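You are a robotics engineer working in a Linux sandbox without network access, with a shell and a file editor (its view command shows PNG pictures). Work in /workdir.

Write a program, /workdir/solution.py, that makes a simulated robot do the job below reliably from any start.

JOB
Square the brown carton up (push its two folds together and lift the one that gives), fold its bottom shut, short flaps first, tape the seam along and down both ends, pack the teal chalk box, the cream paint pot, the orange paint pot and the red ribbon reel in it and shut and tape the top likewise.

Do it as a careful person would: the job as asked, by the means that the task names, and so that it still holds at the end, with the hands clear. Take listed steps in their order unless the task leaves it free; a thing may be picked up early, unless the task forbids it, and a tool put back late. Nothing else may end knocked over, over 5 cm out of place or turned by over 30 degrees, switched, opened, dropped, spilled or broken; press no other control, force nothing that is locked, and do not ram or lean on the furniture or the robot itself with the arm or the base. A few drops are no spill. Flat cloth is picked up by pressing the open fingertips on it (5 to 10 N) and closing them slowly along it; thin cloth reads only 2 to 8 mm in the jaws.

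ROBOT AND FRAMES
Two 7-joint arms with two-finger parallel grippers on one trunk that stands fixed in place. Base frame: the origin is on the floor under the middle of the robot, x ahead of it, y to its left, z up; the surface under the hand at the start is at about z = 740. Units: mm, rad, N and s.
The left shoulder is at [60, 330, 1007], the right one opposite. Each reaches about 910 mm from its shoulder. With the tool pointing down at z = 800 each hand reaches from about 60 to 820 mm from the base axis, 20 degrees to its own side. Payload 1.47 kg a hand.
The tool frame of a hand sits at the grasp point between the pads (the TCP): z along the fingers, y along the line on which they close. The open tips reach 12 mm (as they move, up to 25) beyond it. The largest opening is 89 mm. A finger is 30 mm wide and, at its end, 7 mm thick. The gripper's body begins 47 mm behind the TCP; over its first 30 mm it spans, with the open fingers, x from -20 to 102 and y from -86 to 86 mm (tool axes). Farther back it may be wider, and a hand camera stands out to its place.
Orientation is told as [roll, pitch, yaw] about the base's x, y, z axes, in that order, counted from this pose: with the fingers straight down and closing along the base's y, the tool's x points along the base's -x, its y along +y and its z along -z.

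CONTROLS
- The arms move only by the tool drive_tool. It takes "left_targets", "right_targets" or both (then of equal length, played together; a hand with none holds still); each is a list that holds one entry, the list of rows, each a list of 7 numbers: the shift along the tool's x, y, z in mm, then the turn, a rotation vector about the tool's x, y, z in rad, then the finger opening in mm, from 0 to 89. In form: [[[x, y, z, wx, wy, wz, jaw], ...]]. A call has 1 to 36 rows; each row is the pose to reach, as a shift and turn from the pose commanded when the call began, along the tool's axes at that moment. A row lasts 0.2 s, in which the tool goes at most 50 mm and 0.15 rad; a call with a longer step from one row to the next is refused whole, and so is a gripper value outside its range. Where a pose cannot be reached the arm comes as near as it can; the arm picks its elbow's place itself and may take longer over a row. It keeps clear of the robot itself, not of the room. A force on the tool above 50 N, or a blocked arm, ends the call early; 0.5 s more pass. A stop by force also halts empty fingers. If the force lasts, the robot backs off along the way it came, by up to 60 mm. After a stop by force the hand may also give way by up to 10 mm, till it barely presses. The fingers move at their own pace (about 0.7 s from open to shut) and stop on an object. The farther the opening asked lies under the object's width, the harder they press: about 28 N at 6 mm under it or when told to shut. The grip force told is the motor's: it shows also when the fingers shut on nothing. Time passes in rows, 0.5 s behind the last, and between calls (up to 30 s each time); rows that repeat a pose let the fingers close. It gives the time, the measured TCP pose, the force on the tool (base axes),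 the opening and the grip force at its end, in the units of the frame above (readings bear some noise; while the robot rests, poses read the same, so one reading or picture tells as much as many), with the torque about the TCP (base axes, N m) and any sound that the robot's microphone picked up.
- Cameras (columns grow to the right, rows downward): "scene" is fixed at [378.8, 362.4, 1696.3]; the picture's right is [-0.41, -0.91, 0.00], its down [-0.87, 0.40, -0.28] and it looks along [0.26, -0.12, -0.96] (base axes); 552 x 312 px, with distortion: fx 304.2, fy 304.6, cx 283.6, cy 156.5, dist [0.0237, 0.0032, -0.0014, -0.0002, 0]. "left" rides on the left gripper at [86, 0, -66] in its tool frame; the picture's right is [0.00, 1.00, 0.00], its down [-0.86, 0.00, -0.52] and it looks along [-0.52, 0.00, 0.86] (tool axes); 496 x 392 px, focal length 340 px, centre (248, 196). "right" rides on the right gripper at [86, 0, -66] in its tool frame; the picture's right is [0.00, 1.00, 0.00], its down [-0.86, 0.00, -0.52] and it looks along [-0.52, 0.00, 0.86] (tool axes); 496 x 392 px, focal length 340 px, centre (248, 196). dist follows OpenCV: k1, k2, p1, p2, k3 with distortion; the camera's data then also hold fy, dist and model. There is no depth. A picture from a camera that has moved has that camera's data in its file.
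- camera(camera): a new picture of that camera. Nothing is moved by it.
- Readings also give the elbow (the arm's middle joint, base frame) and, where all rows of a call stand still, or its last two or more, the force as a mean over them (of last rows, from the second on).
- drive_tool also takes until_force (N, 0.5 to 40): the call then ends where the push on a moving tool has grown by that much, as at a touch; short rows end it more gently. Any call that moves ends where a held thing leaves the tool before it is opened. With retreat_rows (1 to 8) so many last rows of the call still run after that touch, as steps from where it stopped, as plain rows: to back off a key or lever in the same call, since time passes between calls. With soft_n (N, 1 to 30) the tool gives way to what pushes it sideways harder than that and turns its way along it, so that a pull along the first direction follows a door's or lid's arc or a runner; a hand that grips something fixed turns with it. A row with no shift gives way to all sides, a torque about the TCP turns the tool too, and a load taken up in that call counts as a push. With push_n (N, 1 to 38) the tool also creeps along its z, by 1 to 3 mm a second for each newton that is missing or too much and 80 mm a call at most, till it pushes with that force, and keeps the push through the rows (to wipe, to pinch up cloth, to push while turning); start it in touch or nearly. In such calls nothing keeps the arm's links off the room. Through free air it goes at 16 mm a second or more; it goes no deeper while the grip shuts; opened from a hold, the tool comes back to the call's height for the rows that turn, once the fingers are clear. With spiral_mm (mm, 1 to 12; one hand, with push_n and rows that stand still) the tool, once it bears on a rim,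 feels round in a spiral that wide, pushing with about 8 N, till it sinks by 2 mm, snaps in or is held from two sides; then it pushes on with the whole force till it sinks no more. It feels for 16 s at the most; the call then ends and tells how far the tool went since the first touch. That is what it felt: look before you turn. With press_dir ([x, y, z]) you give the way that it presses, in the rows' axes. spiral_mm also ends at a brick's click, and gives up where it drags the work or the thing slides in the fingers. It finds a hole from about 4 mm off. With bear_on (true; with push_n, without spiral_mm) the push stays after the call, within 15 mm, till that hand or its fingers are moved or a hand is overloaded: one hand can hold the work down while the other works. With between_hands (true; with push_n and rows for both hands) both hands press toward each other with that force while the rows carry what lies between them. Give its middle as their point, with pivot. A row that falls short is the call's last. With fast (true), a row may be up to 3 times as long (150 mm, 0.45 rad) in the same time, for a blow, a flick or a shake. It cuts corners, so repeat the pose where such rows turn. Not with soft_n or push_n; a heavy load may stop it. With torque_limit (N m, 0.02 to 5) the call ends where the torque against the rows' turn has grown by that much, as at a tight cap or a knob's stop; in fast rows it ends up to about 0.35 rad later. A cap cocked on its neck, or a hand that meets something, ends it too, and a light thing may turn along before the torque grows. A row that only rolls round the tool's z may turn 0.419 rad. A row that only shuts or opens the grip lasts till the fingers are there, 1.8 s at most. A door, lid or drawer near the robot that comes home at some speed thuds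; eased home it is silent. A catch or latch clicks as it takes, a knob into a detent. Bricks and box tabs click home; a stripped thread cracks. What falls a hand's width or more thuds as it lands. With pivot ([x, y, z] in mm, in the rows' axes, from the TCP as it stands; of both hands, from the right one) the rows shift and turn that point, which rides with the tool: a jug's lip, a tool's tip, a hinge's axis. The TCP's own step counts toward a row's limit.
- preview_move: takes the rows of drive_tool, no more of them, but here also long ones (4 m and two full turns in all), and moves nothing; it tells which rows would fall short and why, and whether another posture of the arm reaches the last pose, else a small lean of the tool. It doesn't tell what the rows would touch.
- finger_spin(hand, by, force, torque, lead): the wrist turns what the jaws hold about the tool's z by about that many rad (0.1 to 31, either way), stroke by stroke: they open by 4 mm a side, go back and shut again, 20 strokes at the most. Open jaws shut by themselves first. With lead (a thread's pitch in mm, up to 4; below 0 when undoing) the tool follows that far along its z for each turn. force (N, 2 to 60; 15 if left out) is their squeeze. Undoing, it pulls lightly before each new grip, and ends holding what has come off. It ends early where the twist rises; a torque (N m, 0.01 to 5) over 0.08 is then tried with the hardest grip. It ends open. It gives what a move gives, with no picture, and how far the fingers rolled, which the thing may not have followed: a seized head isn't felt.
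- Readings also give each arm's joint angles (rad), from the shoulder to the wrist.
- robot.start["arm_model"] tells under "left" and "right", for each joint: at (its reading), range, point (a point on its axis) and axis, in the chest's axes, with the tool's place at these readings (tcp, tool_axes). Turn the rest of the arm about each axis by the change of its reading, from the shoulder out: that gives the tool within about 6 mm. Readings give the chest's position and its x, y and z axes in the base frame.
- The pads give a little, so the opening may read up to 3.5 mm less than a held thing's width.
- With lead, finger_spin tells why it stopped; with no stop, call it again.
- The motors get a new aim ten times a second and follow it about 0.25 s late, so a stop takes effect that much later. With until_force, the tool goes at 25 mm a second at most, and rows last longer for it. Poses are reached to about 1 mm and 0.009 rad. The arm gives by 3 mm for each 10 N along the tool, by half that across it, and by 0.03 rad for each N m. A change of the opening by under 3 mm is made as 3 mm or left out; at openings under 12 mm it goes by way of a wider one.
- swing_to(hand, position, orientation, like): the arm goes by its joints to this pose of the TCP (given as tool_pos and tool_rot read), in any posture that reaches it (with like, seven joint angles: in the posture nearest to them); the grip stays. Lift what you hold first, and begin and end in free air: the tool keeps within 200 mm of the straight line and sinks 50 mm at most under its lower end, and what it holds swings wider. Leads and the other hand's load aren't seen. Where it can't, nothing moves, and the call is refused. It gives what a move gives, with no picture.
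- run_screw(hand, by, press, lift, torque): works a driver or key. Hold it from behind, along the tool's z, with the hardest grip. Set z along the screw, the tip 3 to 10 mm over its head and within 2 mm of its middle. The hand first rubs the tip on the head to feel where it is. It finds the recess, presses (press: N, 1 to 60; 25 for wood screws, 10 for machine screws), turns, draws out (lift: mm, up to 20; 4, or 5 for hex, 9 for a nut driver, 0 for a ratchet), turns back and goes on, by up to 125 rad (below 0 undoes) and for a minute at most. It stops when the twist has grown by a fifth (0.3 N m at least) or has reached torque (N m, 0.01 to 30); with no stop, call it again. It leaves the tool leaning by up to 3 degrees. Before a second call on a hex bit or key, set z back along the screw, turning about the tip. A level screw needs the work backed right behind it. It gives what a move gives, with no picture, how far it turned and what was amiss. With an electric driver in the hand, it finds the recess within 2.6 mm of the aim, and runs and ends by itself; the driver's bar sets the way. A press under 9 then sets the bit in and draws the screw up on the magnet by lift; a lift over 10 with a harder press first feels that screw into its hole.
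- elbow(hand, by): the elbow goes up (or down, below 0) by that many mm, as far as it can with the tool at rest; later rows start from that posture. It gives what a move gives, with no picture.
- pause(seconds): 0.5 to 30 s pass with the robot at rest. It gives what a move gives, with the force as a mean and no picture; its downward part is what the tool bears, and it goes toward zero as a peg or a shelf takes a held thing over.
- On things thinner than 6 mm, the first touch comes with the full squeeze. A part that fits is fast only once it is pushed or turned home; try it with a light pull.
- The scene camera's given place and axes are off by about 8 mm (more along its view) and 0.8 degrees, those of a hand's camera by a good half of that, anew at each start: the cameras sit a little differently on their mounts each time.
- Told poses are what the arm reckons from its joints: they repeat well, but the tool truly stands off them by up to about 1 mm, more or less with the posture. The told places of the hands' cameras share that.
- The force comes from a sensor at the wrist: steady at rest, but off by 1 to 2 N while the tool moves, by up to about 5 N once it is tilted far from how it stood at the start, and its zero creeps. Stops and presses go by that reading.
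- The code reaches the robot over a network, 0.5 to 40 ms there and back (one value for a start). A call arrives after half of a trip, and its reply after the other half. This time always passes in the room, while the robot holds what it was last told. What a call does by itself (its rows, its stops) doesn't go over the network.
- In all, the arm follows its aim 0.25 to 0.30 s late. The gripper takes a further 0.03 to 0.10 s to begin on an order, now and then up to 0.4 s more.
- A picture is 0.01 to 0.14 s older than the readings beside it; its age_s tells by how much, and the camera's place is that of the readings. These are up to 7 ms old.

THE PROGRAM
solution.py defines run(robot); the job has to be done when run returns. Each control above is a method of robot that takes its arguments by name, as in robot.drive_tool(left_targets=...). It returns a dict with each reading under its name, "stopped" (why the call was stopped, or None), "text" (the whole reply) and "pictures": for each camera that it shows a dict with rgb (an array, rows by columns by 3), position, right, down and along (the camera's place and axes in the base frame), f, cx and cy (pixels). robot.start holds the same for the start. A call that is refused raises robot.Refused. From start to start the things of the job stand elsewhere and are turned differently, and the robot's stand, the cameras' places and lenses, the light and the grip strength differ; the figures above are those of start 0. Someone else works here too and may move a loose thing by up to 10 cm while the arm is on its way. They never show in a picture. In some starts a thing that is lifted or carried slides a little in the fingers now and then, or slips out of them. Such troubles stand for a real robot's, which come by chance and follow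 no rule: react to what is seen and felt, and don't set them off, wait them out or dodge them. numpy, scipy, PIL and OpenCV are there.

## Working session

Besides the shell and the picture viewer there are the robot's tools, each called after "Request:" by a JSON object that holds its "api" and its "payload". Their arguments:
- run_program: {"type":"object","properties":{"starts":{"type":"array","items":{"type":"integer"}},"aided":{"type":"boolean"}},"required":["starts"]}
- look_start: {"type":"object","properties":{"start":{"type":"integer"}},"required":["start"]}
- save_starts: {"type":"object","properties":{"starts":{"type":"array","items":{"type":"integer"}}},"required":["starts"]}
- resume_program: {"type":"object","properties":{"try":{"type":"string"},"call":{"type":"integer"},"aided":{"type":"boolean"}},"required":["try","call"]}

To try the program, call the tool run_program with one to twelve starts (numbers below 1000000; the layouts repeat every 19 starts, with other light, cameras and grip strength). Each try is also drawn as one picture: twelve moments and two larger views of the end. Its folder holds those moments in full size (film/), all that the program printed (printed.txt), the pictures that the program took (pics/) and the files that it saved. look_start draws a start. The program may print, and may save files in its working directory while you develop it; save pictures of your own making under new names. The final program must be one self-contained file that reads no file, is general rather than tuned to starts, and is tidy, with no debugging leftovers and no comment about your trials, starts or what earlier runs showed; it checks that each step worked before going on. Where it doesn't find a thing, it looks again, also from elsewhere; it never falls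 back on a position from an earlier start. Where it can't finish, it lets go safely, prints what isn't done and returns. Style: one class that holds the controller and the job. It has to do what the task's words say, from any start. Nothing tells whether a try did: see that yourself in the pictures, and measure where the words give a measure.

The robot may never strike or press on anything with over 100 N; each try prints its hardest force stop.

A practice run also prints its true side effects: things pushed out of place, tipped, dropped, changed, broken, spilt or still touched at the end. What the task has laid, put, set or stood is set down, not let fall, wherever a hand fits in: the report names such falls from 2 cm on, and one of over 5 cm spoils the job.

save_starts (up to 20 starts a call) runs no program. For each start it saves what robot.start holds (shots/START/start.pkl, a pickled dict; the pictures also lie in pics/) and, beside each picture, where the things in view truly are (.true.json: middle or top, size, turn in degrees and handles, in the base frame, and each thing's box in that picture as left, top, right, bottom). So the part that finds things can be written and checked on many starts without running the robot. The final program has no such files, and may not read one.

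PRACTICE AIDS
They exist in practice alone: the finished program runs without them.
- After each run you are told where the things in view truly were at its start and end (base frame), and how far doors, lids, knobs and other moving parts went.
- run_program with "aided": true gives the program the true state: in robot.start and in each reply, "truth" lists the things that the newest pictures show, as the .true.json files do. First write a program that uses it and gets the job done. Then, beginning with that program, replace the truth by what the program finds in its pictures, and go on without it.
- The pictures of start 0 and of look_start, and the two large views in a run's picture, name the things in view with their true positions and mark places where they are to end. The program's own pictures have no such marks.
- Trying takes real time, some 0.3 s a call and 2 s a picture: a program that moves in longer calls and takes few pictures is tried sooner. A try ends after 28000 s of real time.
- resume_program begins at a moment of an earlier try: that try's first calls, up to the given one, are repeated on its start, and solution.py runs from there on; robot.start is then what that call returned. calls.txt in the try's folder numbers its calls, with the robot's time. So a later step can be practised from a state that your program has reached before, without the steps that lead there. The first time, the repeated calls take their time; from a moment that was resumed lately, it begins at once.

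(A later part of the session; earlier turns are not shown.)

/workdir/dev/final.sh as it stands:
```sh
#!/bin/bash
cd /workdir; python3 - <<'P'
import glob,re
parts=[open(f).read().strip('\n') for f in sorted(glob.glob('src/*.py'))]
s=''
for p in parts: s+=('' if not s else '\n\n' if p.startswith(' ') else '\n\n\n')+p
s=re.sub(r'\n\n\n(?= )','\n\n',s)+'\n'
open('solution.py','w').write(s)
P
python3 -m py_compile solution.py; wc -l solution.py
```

Request:
{"api": "run_program", "payload": {"starts": [57,58,59,60,61,62,63,64,65,66], "aided": true}}

```text
start 57: the program ran to its end; ended at 1229 s after 517 calls; force stops 0; side effects: none; picture: runs/102_start57/film.png
truly, at the start (base frame, mm): brown carton middle [608.0, 136.0, 742.0], turned -73.0 degrees; teal chalk box middle [623.0, 425.0, 752.0], turned 69.0 degrees; brown carton inside top [567.0, 124.0, 818.0], turned -73.0 degrees; cream paint pot middle [721.0, 465.0, 767.0], turned -11.0 degrees; orange paint pot middle [546.0, 306.0, 767.0], turned -108.0 degrees; red ribbon reel middle [827.0, 406.0, 755.0], turned 65.0 degrees; brown carton back bottom flap middle [569.0, -32.0, 751.0], turned to 0.0 degrees (shut 90.0, open 0.0); brown carton front bottom flap middle [525.0, 111.0, 742.0], turned to 0.0 degrees (shut 90.0, open 0.0); brown carton left bottom flap middle [519.0, 146.0, 748.0], turned to 0.0 degrees (shut 90.0, open 0.0); brown carton back wall middle [652.0, -7.0, 751.0], turned to 178.0 degrees (shut 90.0, open 0.0); brown carton left wall middle [597.0, 170.0, 748.0], turned to 2.0 degrees (shut 90.0, open 0.0); brown carton back top flap middle [734.0, 18.0, 751.0], turned to 0.0 degrees (shut 90.0, open 0.0); brown carton front top flap middle [690.0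, 161.0, 742.0], turned to 0.0 degrees (shut 90.0, open 0.0); brown carton left top flap middle [676.0, 194.0, 748.0], turned to 0.0 degrees (shut 90.0, open 0.0); red tape gun middle [603.0, -267.0, 769.0], turned 34.0 degrees
truly, at the end (base frame, mm): brown carton middle [493.0, -29.0, 790.0], turned 165.0 degrees; brown carton right top flap middle [442.0, 64.0, 834.0], turned to 90.0 degrees (shut 90.0, open 0.0); brown carton back top flap middle [523.0, 83.0, 838.0], turned to 90.3 degrees (shut 90.0, open 0.0); brown carton right wall middle [405.0, 74.0, 790.0], turned to 89.9 degrees (shut 90.0, open 0.0); brown carton back wall middle [533.0, 119.0, 790.0], turned to 90.1 degrees (shut 90.0, open 0.0); brown carton front top flap middle [503.0, 8.0, 838.0], turned to 90.2 degrees (shut 90.0, open 0.0); brown carton left top flap middle [584.0, 26.0, 834.0], turned to 90.0 degrees (shut 90.0, open 0.0); red rose pick middle [575.0, -457.0, 777.0], turned -27.0 degrees; red tape gun middle [604.0, -268.0, 769.0], turned 33.0 degrees; orange pumpkin pick middle [578.0, -530.0, 782.0], turned 20.0 degrees
truly, parts that move: brown carton back bottom flap turns from 90 (shut) to 0 (open) degrees: 0 at the start, 0 to 90.3 on the way, 90 at the end; brown carton front bottom flap turns from 90 (shut) to 0 (open) degrees: 0 at the start, -0.4 to 90.3 on the way, 90 at the end; brown carton left bottom flap turns from 90 (shut) to 0 (open) degrees: 0 at the start, 0 to 91.3 on the way, 89.7 at the end; brown carton back wall turns from 90 (shut) to 0 (open) degrees: 178 at the start, 45 to 178 on the way, 90.1 at the end; brown carton left wall turns from 90 (shut) to 0 (open) degrees: 2 at the start, 2 to 135 on the way, 89.9 at the end; brown carton back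 top flap turns from 90 (shut) to 0 (open) degrees: 0 at the start, -0.2 to 90.3 on the way, 90.3 at the end; brown carton front top flap turns from 90 (shut) to 0 (open) degrees: 0 at the start, -1.8 to 90.3 on the way, 90.2 at the end; brown carton left top flap turns from 90 (shut) to 0 (open) degrees: 0 at the start, 0 to 90 on the way, 90 at the end

start 58: the program ran to its end; ended at 1066 s after 450 calls; force stops 0; side effects: none; picture: runs/102_start58/film.png
truly, at the start (base frame, mm): brown carton middle [499.0, 70.0, 742.0], turned -95.0 degrees; teal chalk box middle [579.0, 355.0, 752.0], turned 55.0 degrees; brown carton inside top [457.0, 73.0, 819.0], turned -95.0 degrees; cream paint pot middle [490.0, 285.0, 767.0], turned 79.0 degrees; orange paint pot middle [388.0, 333.0, 767.0], turned 154.0 degrees; red ribbon reel middle [592.0, 251.0, 755.0], turned 109.0 degrees; brown carton back wall middle [487.0, -80.0, 751.0], turned to 178.0 degrees (shut 90.0, open 0.0); brown carton back bottom flap middle [401.0, -73.0, 751.0], turned to 0.0 degrees (shut 90.0, open 0.0); brown carton front bottom flap middle [413.0, 76.0, 742.0], turned to -0.0 degrees (shut 90.0, open 0.0); brown carton left wall middle [502.0, 105.0, 748.0], turned to 2.0 degrees (shut 90.0, open 0.0); brown carton back top flap middle [573.0, -87.0, 751.0], turned to 0.0 degrees (shut 90.0, open 0.0); brown carton left bottom flap middle [420.0, 111.0, 748.0], turned to 0.0 degrees (shut 90.0, open 0.0); brown carton front top flap middle [585.0, 63.0, 742.0], turned to -0.0 degrees (shut 90.0, open 0.0); brown carton left top flap middle [584.0, 98.0, 748.0], turned to 0.0 degrees (shut 90.0, open 0.0); carton leaflet middle [784.0, 4.0, 873.0],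 turned -85.0 degrees; red tape gun middle [459.0, -300.0, 769.0], turned 14.0 degrees
truly, at the end (base frame, mm): brown carton middle [425.0, 13.0, 790.0], turned 166.0 degrees; brown carton back top flap middle [452.0, 125.0, 838.0], turned to 90.3 degrees (shut 90.0, open 0.0); brown carton right top flap middle [371.0, 105.0, 834.0], turned to 90.0 degrees (shut 90.0, open 0.0); brown carton back wall middle [461.0, 162.0, 790.0], turned to 90.1 degrees (shut 90.0, open 0.0); brown carton front top flap middle [434.0, 50.0, 838.0], turned to 90.2 degrees (shut 90.0, open 0.0); brown carton left top flap middle [514.0, 70.0, 834.0], turned to 90.0 degrees (shut 90.0, open 0.0); red tape gun middle [459.0, -311.0, 769.0], turned 14.0 degrees; brown carton right wall middle [334.0, 114.0, 790.0], turned to 89.9 degrees (shut 90.0, open 0.0); red rose pick middle [425.0, -507.0, 777.0], turned -27.0 degrees; brown carton left wall middle [552.0, 61.0, 790.0], turned to 89.9 degrees (shut 90.0, open 0.0); orange pumpkin pick middle [500.0, -508.0, 782.0], turned -121.0 degrees; yellow taper candle middle [572.0, -508.0, 807.0], turned -90.0 degrees; orange pumpkin pick middle [428.0, -580.0, 782.0], turned 20.0 degrees; green hydrangea pick middle [500.0, -580.0, 783.0], turned 67.0 degrees
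truly, parts that move: brown carton back wall turns from 90 (shut) to 0 (open) degrees: 178 at the start, 45 to 178 on the way, 90.1 at the end; brown carton back bottom flap turns from 90 (shut) to 0 (open) degrees: 0 at the start, 0 to 90.3 on the way, 90 at the end; brown carton front bottom flap turns from 90 (shut) to 0 (open) degrees: -0 at the start, -1.1 to 90.3 on the way, 90 at the end; brown carton left wall turns from 90 (shut) to 0 (open) degrees: 2 at the start, 2 to 135 on the way, 89.9 at the end; brown carton back top flap turns from 90 (shut) to 0 (open) degrees: 0 at the start, 0 to 90.3 on the way, 90.3 at the end; brown carton left bottom flap turns from 90 (shut) to 0 (open) degrees: 0 at the start, 0 to 91.6 on the way, 89.7 at the end; brown carton front top flap turns from 90 (shut) to 0 (open) degrees: -0 at the start, -2.4 to 90.3 on the way, 90.2 at the end; brown carton left top flap turns from 90 (shut) to 0 (open) degrees: 0 at the start, 0 to 90.5 on the way, 90 at the end

start 59: the program ran to its end; ended at 989 s after 411 calls; force stops 0; side effects: none; picture: runs/102_start59/film.png
truly, at the start (base frame, mm): brown carton middle [534.0, 191.0, 742.0], turned -115.0 degrees; teal chalk box middle [580.0, 453.0, 752.0], turned 9.0 degrees; brown carton inside top [496.0, 209.0, 818.0], turned -115.0 degrees; cream paint pot middle [467.0, 432.0, 767.0], turned 45.0 degrees; orange paint pot middle [435.0, 521.0, 767.0], turned -61.0 degrees; red ribbon reel middle [687.0, 488.0, 755.0], turned 72.0 degrees; brown carton back bottom flap middle [393.0, 91.0, 751.0], turned to 0.0 degrees (shut 90.0, open 0.0); brown carton back wall middle [471.0, 55.0, 751.0], turned to 178.0 degrees (shut 90.0, open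 0.0); brown carton back top flap middle [550.0, 19.0, 751.0], turned to 0.0 degrees (shut 90.0, open 0.0); brown carton front bottom flap middle [455.0, 227.0, 742.0], turned to 0.0 degrees (shut 90.0, open 0.0); brown carton left bottom flap middle [473.0, 258.0, 748.0], turned to 0.0 degrees (shut 90.0, open 0.0); brown carton left wall middle [548.0, 223.0, 748.0], turned to 2.0 degrees (shut 90.0, open 0.0); brown carton front top flap middle [612.0, 155.0, 742.0], turned to 0.0 degrees (shut 90.0, open 0.0); red tape gun middle [497.0, -228.0, 769.0], turned 13.0 degrees; brown carton left top flap middle [623.0, 189.0, 748.0], turned to 0.0 degrees (shut 90.0, open 0.0)
truly, at the end (base frame, mm): brown carton middle [439.0, -15.0, 790.0], turned 166.0 degrees; brown carton back top flap middle [468.0, 97.0, 838.0], turned to 90.3 degrees (shut 90.0, open 0.0); brown carton right top flap middle [387.0, 78.0, 834.0], turned to 90.0 degrees (shut 90.0, open 0.0); brown carton back wall middle [477.0, 134.0, 790.0], turned to 90.2 degrees (shut 90.0, open 0.0); red rose pick middle [475.0, -407.0, 777.0], turned -27.0 degrees; brown carton front top flap middle [449.0, 22.0, 838.0], turned to 90.2 degrees (shut 90.0, open 0.0); brown carton right wall middle [350.0, 87.0, 790.0], turned to 89.8 degrees (shut 90.0, open 0.0); brown carton left top flap middle [530.0, 42.0, 834.0], turned to 90.0 degrees (shut 90.0, open 0.0); red tape gun middle [504.0, -226.0, 769.0], turned 12.0 degrees; orange pumpkin pick middle [550.0, -408.0, 782.0], turned -121.0 degrees; orange pumpkin pick middle [478.0, -480.0, 782.0], turned 20.0 degrees; green hydrangea pick middle [550.0, -480.0, 783.0], turned 67.0 degrees; yellow taper candle middle [622.0, -408.0, 807.0], turned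 -90.0 degrees; brown carton left wall middle [567.0, 32.0, 790.0], turned to 89.8 degrees (shut 90.0, open 0.0); white rose pick middle [480.0, -552.0, 777.0], turned -168.0 degrees; brass candle cup middle [400.0, -535.0, 757.0], turned -90.0 degrees
truly, parts that move: brown carton back bottom flap turns from 90 (shut) to 0 (open) degrees: 0 at the start, 0 to 90.3 on the way, 90 at the end; brown carton back wall turns from 90 (shut) to 0 (open) degrees: 178 at the start, 45.1 to 178 on the way, 90.2 at the end; brown carton back top flap turns from 90 (shut) to 0 (open) degrees: 0 at the start, -0.2 to 90.3 on the way, 90.3 at the end; brown carton front bottom flap turns from 90 (shut) to 0 (open) degrees: 0 at the start, 0 to 90.3 on the way, 90 at the end; brown carton left bottom flap turns from 90 (shut) to 0 (open) degrees: 0 at the start, 0 to 91.8 on the way, 89.7 at the end; brown carton left wall turns from 90 (shut) to 0 (open) degrees: 2 at the start, 2 to 134.9 on the way, 89.8 at the end; brown carton front top flap turns from 90 (shut) to 0 (open) degrees: 0 at the start, -0.6 to 90.3 on the way, 90.2 at the end; brown carton left top flap turns from 90 (shut) to 0 (open) degrees: 0 at the start, 0 to 92.1 on the way, 90 at the end

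start 60: the program ran to its end; ended at 1013 s after 423 calls; force stops 0; side effects: none; picture: runs/102_start60/film.png
truly, at the start (base frame, mm): teal chalk box middle [585.0, 427.0, 752.0], turned 61.0 degrees; brown carton inside top [568.0, 120.0, 819.0], turned -166.0 degrees; orange paint pot middle [693.0, 366.0, 767.0], turned 165.0 degrees; red ribbon reel middle [492.0, 366.0, 755.0], turned 3.0 degrees; brown carton back top flap middle [454.0, -41.0, 751.0], turned to 0.0 degrees (shut 90.0, open 0.0); brown carton back wall middle [433.0, 42.0, 751.0], turned to 178.0 degrees (shut 90.0, open 0.0); brown carton back bottom flap middle [411.0, 126.0, 751.0], turned to 0.0 degrees (shut 90.0, open 0.0); brown carton front top flap middle [599.0, -4.0, 742.0], turned to -0.0 degrees (shut 90.0, open 0.0); brown carton right bottom flap middle [378.0, 113.0, 744.0], turned to -0.0 degrees (shut 90.0, open 0.0); brown carton left top flap middle [633.0, 8.0, 748.0], turned to 0.0 degrees (shut 90.0, open 0.0); brown carton left wall middle [612.0, 88.0, 748.0], turned to 2.0 degrees (shut 90.0, open 0.0); brown carton front bottom flap middle [557.0, 163.0, 742.0], turned to -0.0 degrees (shut 90.0, open 0.0); brown carton left bottom flap middle [592.0, 168.0, 748.0], turned to 0.0 degrees (shut 90.0, open 0.0); red tape gun middle [519.0, -296.0, 769.0], turned 10.0 degrees; carton leaflet middle [824.0, 25.0, 873.0], turned -90.0 degrees
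truly, at the end (base frame, mm): brown carton middle [470.0, -18.0, 790.0], turned 167.0 degrees; brown carton back top flap middle [497.0, 95.0, 838.0], turned to 90.3 degrees (shut 90.0, open 0.0); brown carton right top flap middle [416.0, 74.0, 834.0], turned to 90.0 degrees (shut 90.0, open 0.0); brown carton back wall middle [505.0, 132.0, 790.0], turned to 90.2 degrees (shut 90.0, open 0.0); brown carton right wall middle [379.0, 83.0, 790.0], turned to 89.8 degrees (shut 90.0, open 0.0); brown carton front top flap middle [479.0, 19.0, 838.0], turned to 90.2 degrees (shut 90.0, open 0.0); red tape gun middle [520.0, -301.0, 769.0], turned 10.0 degrees; brown carton left top flap middle [559.0, 40.0, 834.0], turned to 90.0 degrees (shut 90.0, open 0.0); red rose pick middle [475.0, -507.0, 777.0], turned -27.0 degrees; orange pumpkin pick middle [550.0, -508.0, 782.0], turned -121.0 degrees; orange pumpkin pick middle [478.0, -580.0, 782.0], turned 20.0 degrees; yellow taper candle middle [622.0, -508.0, 807.0], turned -90.0 degrees
truly, parts that move: brown carton back top flap turns from 90 (shut) to 0 (open) degrees: 0 at the start, -0.4 to 90.3 on the way, 90.3 at the end; brown carton back wall turns from 90 (shut) to 0 (open) degrees: 178 at the start, 45 to 178 on the way, 90.2 at the end; brown carton back bottom flap turns from 90 (shut) to 0 (open) degrees: 0 at the start, 0 to 90.3 on the way, 90 at the end; brown carton front top flap turns from 90 (shut) to 0 (open) degrees: -0 at the start, -3.3 to 90.3 on the way, 90.2 at the end; brown carton right bottom flap turns from 90 (shut) to 0 (open) degrees: -0 at the start, -0 to 92.9 on the way, 89.7 at the end; brown carton left top flap turns from 90 (shut) to 0 (open) degrees: 0 at the start,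 0 to 91.2 on the way, 90 at the end; brown carton left wall turns from 90 (shut) to 0 (open) degrees: 2 at the start, 2 to 135 on the way, 89.8 at the end; brown carton front bottom flap turns from 90 (shut) to 0 (open) degrees: -0 at the start, -2.8 to 90.3 on the way, 90 at the end

start 61: the program ran to its end; ended at 1153 s after 493 calls; force stops 0; side effects: none; picture: runs/102_start61/film.png
truly, at the start (base frame, mm): brown carton middle [496.0, 41.0, 742.0], turned -127.0 degrees; teal chalk box middle [490.0, 272.0, 752.0], turned -6.0 degrees; brown carton inside top [462.0, 67.0, 819.0], turned -127.0 degrees; cream paint pot middle [356.0, 326.0, 767.0], turned -21.0 degrees; orange paint pot middle [438.0, 367.0, 767.0], turned -102.0 degrees; red ribbon reel middle [629.0, 274.0, 755.0], turned 124.0 degrees; brown carton back wall middle [406.0, -78.0, 751.0], turned to 178.0 degrees (shut 90.0, open 0.0); brown carton back bottom flap middle [337.0, -26.0, 751.0], turned to 0.0 degrees (shut 90.0, open 0.0); brown carton back top flap middle [474.0, -130.0, 751.0], turned to 0.0 degrees (shut 90.0, open 0.0); brown carton front bottom flap middle [427.0, 93.0, 742.0], turned to -0.0 degrees (shut 90.0, open 0.0); brown carton left bottom flap middle [451.0, 119.0, 748.0], turned to 0.0 degrees (shut 90.0, open 0.0); brown carton left wall middle [517.0, 69.0, 748.0], turned to 2.0 degrees (shut 90.0, open 0.0); brown carton front top flap middle [565.0, -11.0, 742.0], turned to -0.0 degrees (shut 90.0, open 0.0); brown carton left top flap middle [583.0, 20.0, 748.0], turned to 0.0 degrees (shut 90.0, open 0.0); red tape gun middle [535.0, -307.0, 769.0], turned 0.0 degrees
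truly, at the end (base frame, mm): brown carton middle [484.0, -31.0, 790.0], turned 166.0 degrees; brown carton right top flap middle [431.0, 61.0, 834.0], turned to 90.0 degrees (shut 90.0, open 0.0); brown carton back top flap middle [512.0, 81.0, 838.0], turned to 90.3 degrees (shut 90.0, open 0.0); brown carton back wall middle [521.0, 118.0, 790.0], turned to 90.1 degrees (shut 90.0, open 0.0); brown carton right wall middle [394.0, 71.0, 790.0], turned to 89.9 degrees (shut 90.0, open 0.0); brown carton front top flap middle [493.0, 6.0, 838.0], turned to 90.2 degrees (shut 90.0, open 0.0); red tape gun middle [535.0, -311.0, 769.0], turned 1.0 degrees; red rose pick middle [475.0, -507.0, 777.0], turned -27.0 degrees; brown carton left top flap middle [574.0, 25.0, 834.0], turned to 90.0 degrees (shut 90.0, open 0.0); orange pumpkin pick middle [550.0, -508.0, 782.0], turned -121.0 degrees; orange pumpkin pick middle [478.0, -580.0, 782.0], turned 20.0 degrees; yellow taper candle middle [622.0, -508.0, 807.0], turned -90.0 degrees
truly, parts that move: brown carton back wall turns from 90 (shut) to 0 (open) degrees: 178 at the start, 45 to 178 on the way, 90.1 at the end; brown carton back bottom flap turns from 90 (shut) to 0 (open) degrees: 0 at the start, 0 to 90.3 on the way, 90 at the end; brown carton back top flap turns from 90 (shut) to 0 (open) degrees: 0 at the start, -0.5 to 90.3 on the way, 90.3 at the end; brown carton front bottom flap turns from 90 (shut) to 0 (open) degrees: -0 at the start, -1.6 to 90.3 on the way, 90 at the end; brown carton left bottom flap turns from 90 (shut) to 0 (open) degrees: 0 at the start, 0 to 91 on the way, 89.7 at the end; brown carton left wall turns from 90 (shut) to 0 (open) degrees: 2 at the start, 2 to 135 on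 the way, 89.9 at the end; brown carton front top flap turns from 90 (shut) to 0 (open) degrees: -0 at the start, -1.8 to 90.3 on the way, 90.2 at the end; brown carton left top flap turns from 90 (shut) to 0 (open) degrees: 0 at the start, 0 to 90.5 on the way, 90 at the end

start 62: the program ran to its end; ended at 1014 s after 415 calls; force stops 0; side effects: none; picture: runs/102_start62/film.png
truly, at the start (base frame, mm): brown carton middle [512.0, 180.0, 742.0], turned -85.0 degrees; teal chalk box middle [620.0, 452.0, 752.0], turned -66.0 degrees; brown carton inside top [470.0, 176.0, 818.0], turned -85.0 degrees; cream paint pot middle [602.0, 356.0, 767.0], turned -179.0 degrees; orange paint pot middle [526.0, 394.0, 767.0], turned 123.0 degrees; red ribbon reel middle [751.0, 452.0, 755.0], turned -144.0 degrees; brown carton back bottom flap middle [438.0, 23.0, 751.0], turned to 0.0 degrees (shut 90.0, open 0.0); brown carton back wall middle [524.0, 30.0, 751.0], turned to 178.0 degrees (shut 90.0, open 0.0); brown carton back top flap middle [610.0, 37.0, 751.0], turned to 0.0 degrees (shut 90.0, open 0.0); brown carton front bottom flap middle [426.0, 173.0, 742.0], turned to 0.0 degrees (shut 90.0, open 0.0); brown carton left bottom flap middle [427.0, 208.0, 748.0], turned to 0.0 degrees (shut 90.0, open 0.0); brown carton left wall middle [509.0, 215.0, 748.0], turned to 2.0 degrees (shut 90.0, open 0.0); red tape gun middle [582.0, -225.0, 769.0], turned 19.0 degrees; brown carton front top flap middle [598.0, 186.0, 742.0], turned to 0.0 degrees (shut 90.0, open 0.0); brown carton left top flap middle [591.0, 221.0, 748.0], turned to 0.0 degrees (shut 90.0, open 0.0)
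truly, at the end (base frame, mm): brown carton middle [495.0, -32.0, 790.0], turned 166.0 degrees; brown carton right top flap middle [442.0, 61.0, 834.0], turned to 90.0 degrees (shut 90.0, open 0.0); brown carton back top flap middle [523.0, 80.0, 838.0], turned to 90.3 degrees (shut 90.0, open 0.0); brown carton right wall middle [405.0, 70.0, 790.0], turned to 90.0 degrees (shut 90.0, open 0.0); brown carton back wall middle [533.0, 117.0, 790.0], turned to 90.0 degrees (shut 90.0, open 0.0); brown carton front top flap middle [504.0, 5.0, 838.0], turned to 90.2 degrees (shut 90.0, open 0.0); red rose pick middle [575.0, -407.0, 777.0], turned -27.0 degrees; brown carton left top flap middle [585.0, 25.0, 834.0], turned to 90.0 degrees (shut 90.0, open 0.0); red tape gun middle [581.0, -225.0, 769.0], turned 18.0 degrees; orange pumpkin pick middle [578.0, -480.0, 782.0], turned 20.0 degrees; orange pumpkin pick middle [650.0, -408.0, 782.0], turned -121.0 degrees; brass candle cup middle [500.0, -535.0, 757.0], turned -90.0 degrees
truly, parts that move: brown carton back bottom flap turns from 90 (shut) to 0 (open) degrees: 0 at the start, 0 to 90.3 on the way, 90 at the end; brown carton back wall turns from 90 (shut) to 0 (open) degrees: 178 at the start, 45 to 178 on the way, 90 at the end; brown carton back top flap turns from 90 (shut) to 0 (open) degrees: 0 at the start, 0 to 90.3 on the way, 90.3 at the end; brown carton front bottom flap turns from 90 (shut) to 0 (open) degrees: 0 at the start, 0 to 90.3 on the way, 90 at the end; brown carton left bottom flap turns from 90 (shut) to 0 (open) degrees: 0 at the start, 0 to 90 on the way, 89.7 at the end; brown carton left wall turns from 90 (shut) to 0 (open) degrees: 2 at the start, 2 to 135 on the way,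 90 at the end; brown carton front top flap turns from 90 (shut) to 0 (open) degrees: 0 at the start, -1.1 to 90.3 on the way, 90.2 at the end; brown carton left top flap turns from 90 (shut) to 0 (open) degrees: 0 at the start, 0 to 90.9 on the way, 90 at the end

start 63: the program ran to its end; ended at 1065 s after 443 calls; force stops 0; side effects: none; picture: runs/102_start63/film.png
truly, at the start (base frame, mm): brown carton middle [580.0, 205.0, 742.0], turned -93.0 degrees; teal chalk box middle [624.0, 497.0, 752.0], turned -98.0 degrees; brown carton inside top [538.0, 207.0, 818.0], turned -93.0 degrees; cream paint pot middle [508.0, 376.0, 767.0], turned -168.0 degrees; orange paint pot middle [625.0, 383.0, 767.0], turned 107.0 degrees; red ribbon reel middle [731.0, 390.0, 755.0], turned -39.0 degrees; brown carton back bottom flap middle [485.0, 60.0, 751.0], turned to 0.0 degrees (shut 90.0, open 0.0); brown carton back wall middle [571.0, 55.0, 751.0], turned to 178.0 degrees (shut 90.0, open 0.0); red tape gun middle [581.0, -146.0, 769.0], turned 7.0 degrees; brown carton back top flap middle [658.0, 50.0, 751.0], turned to 0.0 degrees (shut 90.0, open 0.0); brown carton front bottom flap middle [494.0, 209.0, 742.0], turned to 0.0 degrees (shut 90.0, open 0.0); brown carton left bottom flap middle [499.0, 244.0, 748.0], turned to 0.0 degrees (shut 90.0, open 0.0); brown carton left wall middle [582.0, 240.0, 748.0], turned to 2.0 degrees (shut 90.0, open 0.0); brown carton front top flap middle [666.0, 200.0, 742.0], turned to 0.0 degrees (shut 90.0, open 0.0)
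truly, at the end (base frame, mm): brown carton middle [480.0, 0.0, 790.0], turned 165.0 degrees; brown carton right top flap middle [429.0, 93.0, 834.0], turned to 90.0 degrees (shut 90.0, open 0.0); brown carton back top flap middle [510.0, 112.0, 838.0], turned to 90.3 degrees (shut 90.0, open 0.0); brown carton right wall middle [392.0, 103.0, 790.0], turned to 90.0 degrees (shut 90.0, open 0.0); brown carton back wall middle [520.0, 149.0, 790.0], turned to 90.0 degrees (shut 90.0, open 0.0); brown carton front top flap middle [490.0, 37.0, 838.0], turned to 90.2 degrees (shut 90.0, open 0.0); red rose pick middle [575.0, -407.0, 777.0], turned -27.0 degrees; orange pumpkin pick middle [578.0, -480.0, 782.0], turned 20.0 degrees; red tape gun middle [585.0, -147.0, 769.0], turned 7.0 degrees; orange pumpkin pick middle [650.0, -408.0, 782.0], turned -121.0 degrees; brass candle cup middle [500.0, -535.0, 757.0], turned -90.0 degrees
truly, parts that move: brown carton back bottom flap turns from 90 (shut) to 0 (open) degrees: 0 at the start, 0 to 90.3 on the way, 90 at the end; brown carton back wall turns from 90 (shut) to 0 (open) degrees: 178 at the start, 45 to 178 on the way, 90 at the end; brown carton back top flap turns from 90 (shut) to 0 (open) degrees: 0 at the start, -0.1 to 90.3 on the way, 90.3 at the end; brown carton front bottom flap turns from 90 (shut) to 0 (open) degrees: 0 at the start, 0 to 90.3 on the way, 90 at the end; brown carton left bottom flap turns from 90 (shut) to 0 (open) degrees: 0 at the start, 0 to 92.3 on the way, 89.7 at the end; brown carton left wall turns from 90 (shut) to 0 (open) degrees: 2 at the start, 2 to 135 on the way, 90 at the end; brown carton front top flap turns from 90 (shut) to 0 (open) degrees: 0 at the start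, -0.8 to 90.3 on the way, 90.2 at the end; brown carton right bottom flap turns from 90 (shut) to 0 (open) degrees: -0 at the start, -0 to 92.7 on the way, 89.7 at the end

start 64: the program ran to its end; ended at 1110 s after 472 calls; force stops 0; side effects: none; picture: runs/102_start64/film.png
truly, at the start (base frame, mm): brown carton middle [597.0, 123.0, 742.0], turned -65.0 degrees; teal chalk box middle [709.0, 372.0, 752.0], turned 17.0 degrees; brown carton inside top [558.0, 106.0, 818.0], turned -65.0 degrees; cream paint pot middle [572.0, 372.0, 767.0], turned 65.0 degrees; orange paint pot middle [621.0, 454.0, 767.0], turned 97.0 degrees; red ribbon reel middle [763.0, 468.0, 755.0], turned -59.0 degrees; brown carton front bottom flap middle [518.0, 87.0, 742.0], turned to 0.0 degrees (shut 90.0, open 0.0); brown carton back bottom flap middle [581.0, -49.0, 751.0], turned to 0.0 degrees (shut 90.0, open 0.0); brown carton left bottom flap middle [507.0, 121.0, 748.0], turned to 0.0 degrees (shut 90.0, open 0.0); brown carton left wall middle [582.0, 155.0, 748.0], turned to 2.0 degrees (shut 90.0, open 0.0); brown carton back wall middle [659.0, -13.0, 751.0], turned to 178.0 degrees (shut 90.0, open 0.0); brown carton left top flap middle [657.0, 190.0, 748.0], turned to 0.0 degrees (shut 90.0, open 0.0); brown carton front top flap middle [675.0, 159.0, 742.0], turned to 0.0 degrees (shut 90.0, open 0.0); brown carton back top flap middle [738.0, 23.0, 751.0], turned to 0.0 degrees (shut 90.0, open 0.0); red tape gun middle [712.0, -234.0, 769.0], turned 5.0 degrees
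truly, at the end (base frame, mm): brown carton middle [536.0, 0.0, 790.0], turned 169.0 degrees; brown carton right top flap middle [478.0, 90.0, 834.0], turned to 90.0 degrees (shut 90.0, open 0.0); brown carton back top flap middle [557.0, 114.0, 838.0], turned to 90.3 degrees (shut 90.0, open 0.0); brown carton right wall middle [440.0, 97.0, 790.0], turned to 89.8 degrees (shut 90.0, open 0.0); brown carton back wall middle [565.0, 151.0, 790.0], turned to 90.2 degrees (shut 90.0, open 0.0); brown carton front top flap middle [543.0, 38.0, 838.0], turned to 90.3 degrees (shut 90.0, open 0.0); brown carton left top flap middle [622.0, 62.0, 834.0], turned to 90.0 degrees (shut 90.0, open 0.0); red rose pick middle [625.0, -457.0, 777.0], turned -27.0 degrees
truly, parts that move: brown carton front bottom flap turns from 90 (shut) to 0 (open) degrees: 0 at the start, -0.1 to 90.3 on the way, 90 at the end; brown carton back bottom flap turns from 90 (shut) to 0 (open) degrees: 0 at the start, 0 to 90.3 on the way, 90 at the end; brown carton left bottom flap turns from 90 (shut) to 0 (open) degrees: 0 at the start, 0 to 92.4 on the way, 89.7 at the end; brown carton left wall turns from 90 (shut) to 0 (open) degrees: 2 at the start, 2 to 134.9 on the way, 89.8 at the end; brown carton back wall turns from 90 (shut) to 0 (open) degrees: 178 at the start, 45.1 to 178 on the way, 90.2 at the end; brown carton left top flap turns from 90 (shut) to 0 (open) degrees: 0 at the start, 0 to 90.6 on the way, 90 at the end; brown carton front top flap turns from 90 (shut) to 0 (open) degrees: 0 at the start, -1.5 to 90.3 on the way, 90.3 at the end; brown carton back top flap turns from 90 (shut) to 0 (open) degrees: 0 at the start, -0.4 to 90.3 on the way, 90.3 at the end

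start 65: the program ran to its end; ended at 969 s after 404 calls; force stops 0; side effects: none; picture: runs/102_start65/film.png
truly, at the start (base frame, mm): brown carton middle [588.0, 56.0, 742.0], turned -110.0 degrees; teal chalk box middle [679.0, 376.0, 752.0], turned 40.0 degrees; brown carton inside top [548.0, 71.0, 818.0], turned -110.0 degrees; cream paint pot middle [463.0, 251.0, 767.0], turned -128.0 degrees; orange paint pot middle [546.0, 353.0, 767.0], turned -134.0 degrees; red ribbon reel middle [670.0, 224.0, 755.0], turned -6.0 degrees; brown carton back bottom flap middle [454.0, -54.0, 751.0], turned to 0.0 degrees (shut 90.0, open 0.0); brown carton back wall middle [535.0, -84.0, 751.0], turned to 178.0 degrees (shut 90.0, open 0.0); brown carton front bottom flap middle [507.0, 87.0, 742.0], turned to 0.0 degrees (shut 90.0, open 0.0); brown carton left bottom flap middle [523.0, 118.0, 748.0], turned to 0.0 degrees (shut 90.0, open 0.0); brown carton back top flap middle [616.0, -114.0, 751.0], turned to 0.0 degrees (shut 90.0, open 0.0); brown carton left wall middle [600.0, 89.0, 748.0], turned to 2.0 degrees (shut 90.0, open 0.0); brown carton front top flap middle [669.0, 26.0, 742.0], turned to 0.0 degrees (shut 90.0, open 0.0); brown carton left top flap middle [677.0, 60.0, 748.0], turned to 0.0 degrees (shut 90.0, open 0.0); red tape gun middle [700.0, -286.0, 769.0], turned 2.0 degrees
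truly, at the end (base frame, mm): brown carton middle [496.0, -30.0, 790.0], turned 166.0 degrees; brown carton right top flap middle [443.0, 63.0, 834.0], turned to 90.0 degrees (shut 90.0, open 0.0); brown carton back top flap middle [524.0, 82.0, 838.0], turned to 90.3 degrees (shut 90.0, open 0.0); brown carton right wall middle [406.0, 72.0, 790.0], turned to 89.9 degrees (shut 90.0, open 0.0); brown carton back wall middle [534.0, 119.0, 790.0], turned to 90.1 degrees (shut 90.0, open 0.0); brown carton front top flap middle [505.0, 7.0, 838.0], turned to 90.2 degrees (shut 90.0, open 0.0); brown carton left top flap middle [586.0, 26.0, 834.0], turned to 90.0 degrees (shut 90.0, open 0.0); red rose pick middle [575.0, -507.0, 777.0], turned -27.0 degrees
truly, parts that move: brown carton back bottom flap turns from 90 (shut) to 0 (open) degrees: 0 at the start, 0 to 90.3 on the way, 90 at the end; brown carton back wall turns from 90 (shut) to 0 (open) degrees: 178 at the start, 45.4 to 178 on the way, 90.1 at the end; brown carton front bottom flap turns from 90 (shut) to 0 (open) degrees: 0 at the start, -0.3 to 90.3 on the way, 90 at the end; brown carton left bottom flap turns from 90 (shut) to 0 (open) degrees: 0 at the start, 0 to 92 on the way, 89.7 at the end; brown carton back top flap turns from 90 (shut) to 0 (open) degrees: 0 at the start, -0.7 to 90.3 on the way, 90.3 at the end; brown carton left wall turns from 90 (shut) to 0 (open) degrees: 2 at the start, 2 to 134.6 on the way, 89.9 at the end; brown carton front top flap turns from 90 (shut) to 0 (open) degrees: 0 at the start, -1 to 90.3 on the way, 90.2 at the end; brown carton left top flap turns from 90 (shut) to 0 (open) degrees: 0 at the start, 0 to 91.2 on the way, 90 at the end

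start 66: the program ran to its end; ended at 991 s after 410 calls; force stops 0; side effects: none; picture: runs/102_start66/film.png
truly, at the start (base frame, mm): brown carton middle [517.0, 126.0, 742.0], turned -73.0 degrees; teal chalk box middle [580.0, 365.0, 752.0], turned -41.0 degrees; brown carton inside top [476.0, 114.0, 818.0], turned -73.0 degrees; cream paint pot middle [493.0, 488.0, 767.0], turned 61.0 degrees; orange paint pot middle [457.0, 347.0, 767.0], turned 48.0 degrees; red ribbon reel middle [688.0, 369.0, 755.0], turned 82.0 degrees; brown carton back bottom flap middle [477.0, -42.0, 751.0], turned to 0.0 degrees (shut 90.0, open 0.0); brown carton front bottom flap middle [434.0, 102.0, 742.0], turned to 0.0 degrees (shut 90.0, open 0.0); brown carton left bottom flap middle [428.0, 136.0, 748.0], turned to 0.0 degrees (shut 90.0, open 0.0); brown carton back wall middle [560.0, -17.0, 751.0], turned to 178.0 degrees (shut 90.0, open 0.0); brown carton left wall middle [507.0, 160.0, 748.0], turned to 2.0 degrees (shut 90.0, open 0.0); brown carton back top flap middle [642.0, 7.0, 751.0], turned to 0.0 degrees (shut 90.0, open 0.0); brown carton left top flap middle [586.0, 183.0, 748.0], turned to 0.0 degrees (shut 90.0, open 0.0); brown carton front top flap middle [599.0, 151.0, 742.0], turned to 0.0 degrees (shut 90.0, open 0.0)
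truly, at the end (base frame, mm): brown carton middle [475.0, -32.0, 790.0], turned 166.0 degrees; brown carton right top flap middle [422.0, 61.0, 834.0], turned to 90.0 degrees (shut 90.0, open 0.0); brown carton back top flap middle [503.0, 80.0, 838.0], turned to 90.3 degrees (shut 90.0, open 0.0); brown carton back wall middle [513.0, 117.0, 790.0], turned to 90.1 degrees (shut 90.0, open 0.0); brown carton right wall middle [385.0, 70.0, 790.0], turned to 89.9 degrees (shut 90.0, open 0.0); brown carton front top flap middle [484.0, 5.0, 838.0], turned to 90.2 degrees (shut 90.0, open 0.0); red rose pick middle [525.0, -457.0, 777.0], turned -27.0 degrees; brown carton left top flap middle [565.0, 25.0, 834.0], turned to 90.0 degrees (shut 90.0, open 0.0); red tape gun middle [586.0, -246.0, 769.0], turned 6.0 degrees; orange pumpkin pick middle [600.0, -458.0, 782.0], turned -121.0 degrees; orange pumpkin pick middle [528.0, -530.0, 782.0], turned 20.0 degrees
truly, parts that move: brown carton back bottom flap turns from 90 (shut) to 0 (open) degrees: 0 at the start, 0 to 90.3 on the way, 90 at the end; brown carton front bottom flap turns from 90 (shut) to 0 (open) degrees: 0 at the start, -2.3 to 90.3 on the way, 90 at the end; brown carton left bottom flap turns from 90 (shut) to 0 (open) degrees: 0 at the start, 0 to 91.8 on the way, 89.7 at the end; brown carton back wall turns from 90 (shut) to 0 (open) degrees: 178 at the start, 45 to 178 on the way, 90.1 at the end; brown carton left wall turns from 90 (shut) to 0 (open) degrees: 2 at the start, 2 to 135 on the way, 89.9 at the end; brown carton back top flap turns from 90 (shut) to 0 (open) degrees: 0 at the start, -0.3 to 90.3 on the way, 90.3 at the end; brown carton left top flap turns from 90 (shut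) to 0 (open) degrees: 0 at the start, 0 to 90.9 on the way, 90 at the end; brown carton front top flap turns from 90 (shut) to 0 (open) degrees: 0 at the start, -2 to 90.3 on the way, 90.2 at the end
```

```bash
cd /workdir; for s in 57 58 59 60 61 62 63 64 65 66; do echo "== $s $(cat runs/102_start$s/printed.txt)"; grep -E "RAISED|SHORT|UNWIND|WALL|>>|thud|unfold [1-9]|REFUSED|Traceback" runs/102_start$s/log.txt | cut -c1-125 | head -8; grep -h is_taped runs/102_start$s/log.txt | awk '{printf "%s%s%s ", $3,$4,$5} END{print ""}'; done
```

```text
== 57 
  #1 WALL -14 survey<attempt [-12  -6   6  22   3  15  25] [ 381  448 1073]
  #2 WALL -14 survey<attempt [-12  -6   6  22   3  15  25] [ 381  448 1073]
  #4 WALL 1 swing<set_elbow [-14  -7   7  22   5  16  23] [ 381  448 1073]
[1.0,1.0,1.0] [1.0,1.0,1.0] 
== 58 
#151 take_gun RAISED Unfinished('the tape gun slipped out of the hand') 0.00 0.44 C[425  15 864] y-13 t90 bB=41 fB=45 lB=86 l
  #201 WALL 13 lay_tape<tape [ 1 -8  0 28  0  7 -1] [403 274 992]
  #202 WALL 14 lay_tape<tape [ 1 -8  0 28  0  7 -1] [403 274 992]
  #203 WALL 14 lay_tape<tape [ 1 -8  0 28  0  7 -1] [403 274 992]
  #204 WALL 14 lay_tape<tape [ 1 -8  0 28  0  7 -1] [403 274 992]
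  #205 WALL 14 lay_tape<tape [ 1 -8  0 28  0  7 -1] [403 274 992]
[1.0,1.0,1.0] [1.0,1.0,1.0] 
== 59 
  #1 WALL -58 survey<attempt [-16  -4  10  19   3  15  25] [ 452  491 1081]
  #2 WALL -58 survey<attempt [-16  -4  10  19   3  15  25] [ 452  491 1081]
  #4 WALL -44 swing<set_elbow [-18  -5  11  19   5  15  23] [ 451  491 1081]
[1.0,1.0,1.0] [1.0,1.0,1.0] 
== 60 
[1.0,1.0,1.0] [1.0,1.0,1.0] 
== 61 
  #1 WALL -2 survey<attempt [-7 -5  3 21  2 15 28] [ 393  407 1092]
  #2 WALL -2 survey<attempt [-7 -5  3 21  2 15 28] [ 393  407 1092]
  #4 WALL 12 swing<set_elbow [-10  -6   6  21   3  15  26] [ 393  407 1092]
  #398 put_gun_back S l[ 398  260 1100] F[ 0.2  0.1 -0.3] w89 r[ 512 -168 1078] F[-0.7  0.   0.6] w0 thud C[484 -31 790] y166
#398 put_gun_back RAISED Unfinished('the tape gun slipped out of the hand') 1.00 0.02 C[484 -31 790] y166 t90 bT=90 fB=90 fT=
[1.0,1.0,1.0] [1.0,1.0,1.0] 
== 62 
  #1 WALL -73 survey<attempt [-12  -4   6  20   2  14  25] [ 412  507 1083]
  #2 WALL -73 survey<attempt [-12  -4   6  20   2  14  25] [ 412  507 1083]
  #4 WALL -62 swing<set_elbow [-15  -5   8  20   3  15  24] [ 412  506 1083]
[1.0,1.0,1.0] [1.0,1.0,1.0] 
== 63 
  #1 WALL -77 survey<attempt [-8 -4  2 21  1 15 25] [ 372  504 1088]
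  #2 WALL -77 survey<attempt [-8 -4  2 21  1 15 25] [ 372  504 1088]
  #4 WALL -66 swing<set_elbow [-11  -5   5  21   2  15  24] [ 372  504 1088]
  #19 SHORT survey<attempt right row 17 (row 17: the arm is stretched; short by 6.0 mm and 0.017 rad)
[1.0,1.0,1.0] [1.0,1.0,1.0] 
== 64 
[1.0,1.0,1.0] [1.0,1.0,1.0] 
== 65 
[1.0,1.0,1.0] [1.0,1.0,1.0] 
== 66 
  #1 WALL -39 survey<attempt [-6 -4  2 22  1 13 28] [ 416  443 1035]
  #2 WALL -39 survey<attempt [-6 -4  2 22  1 13 28] [ 416  443 1035]
  #4 WALL -28 swing<set_elbow [-9 -4  5 22  2 13 27] [ 416  443 1035]
  #264 WALL 20 pick<put_in [  3   2  -6  23  -4   7 -13] [493 488 838]
[1.0,1.0,1.0] [1.0,1.0,1.0] 
```

```bash
cd /workdir && dev/final.sh && cp solution.py keep/solution_v103.py && awk 'length>120' solution.py | wc -l && grep -c "truth\|pickle\|open(" solution.py; python3 -m pyflakes solution.py 2>&1 | head -5; grep -n "print(" solution.py
```

```text
1985 solution.py
0
0
python3.13: No module named pyflakes
1977:                print(f'Stopped: {trouble}. Not done: ' + ', '.join(name for name, _ in steps[index:]) + '.')
```

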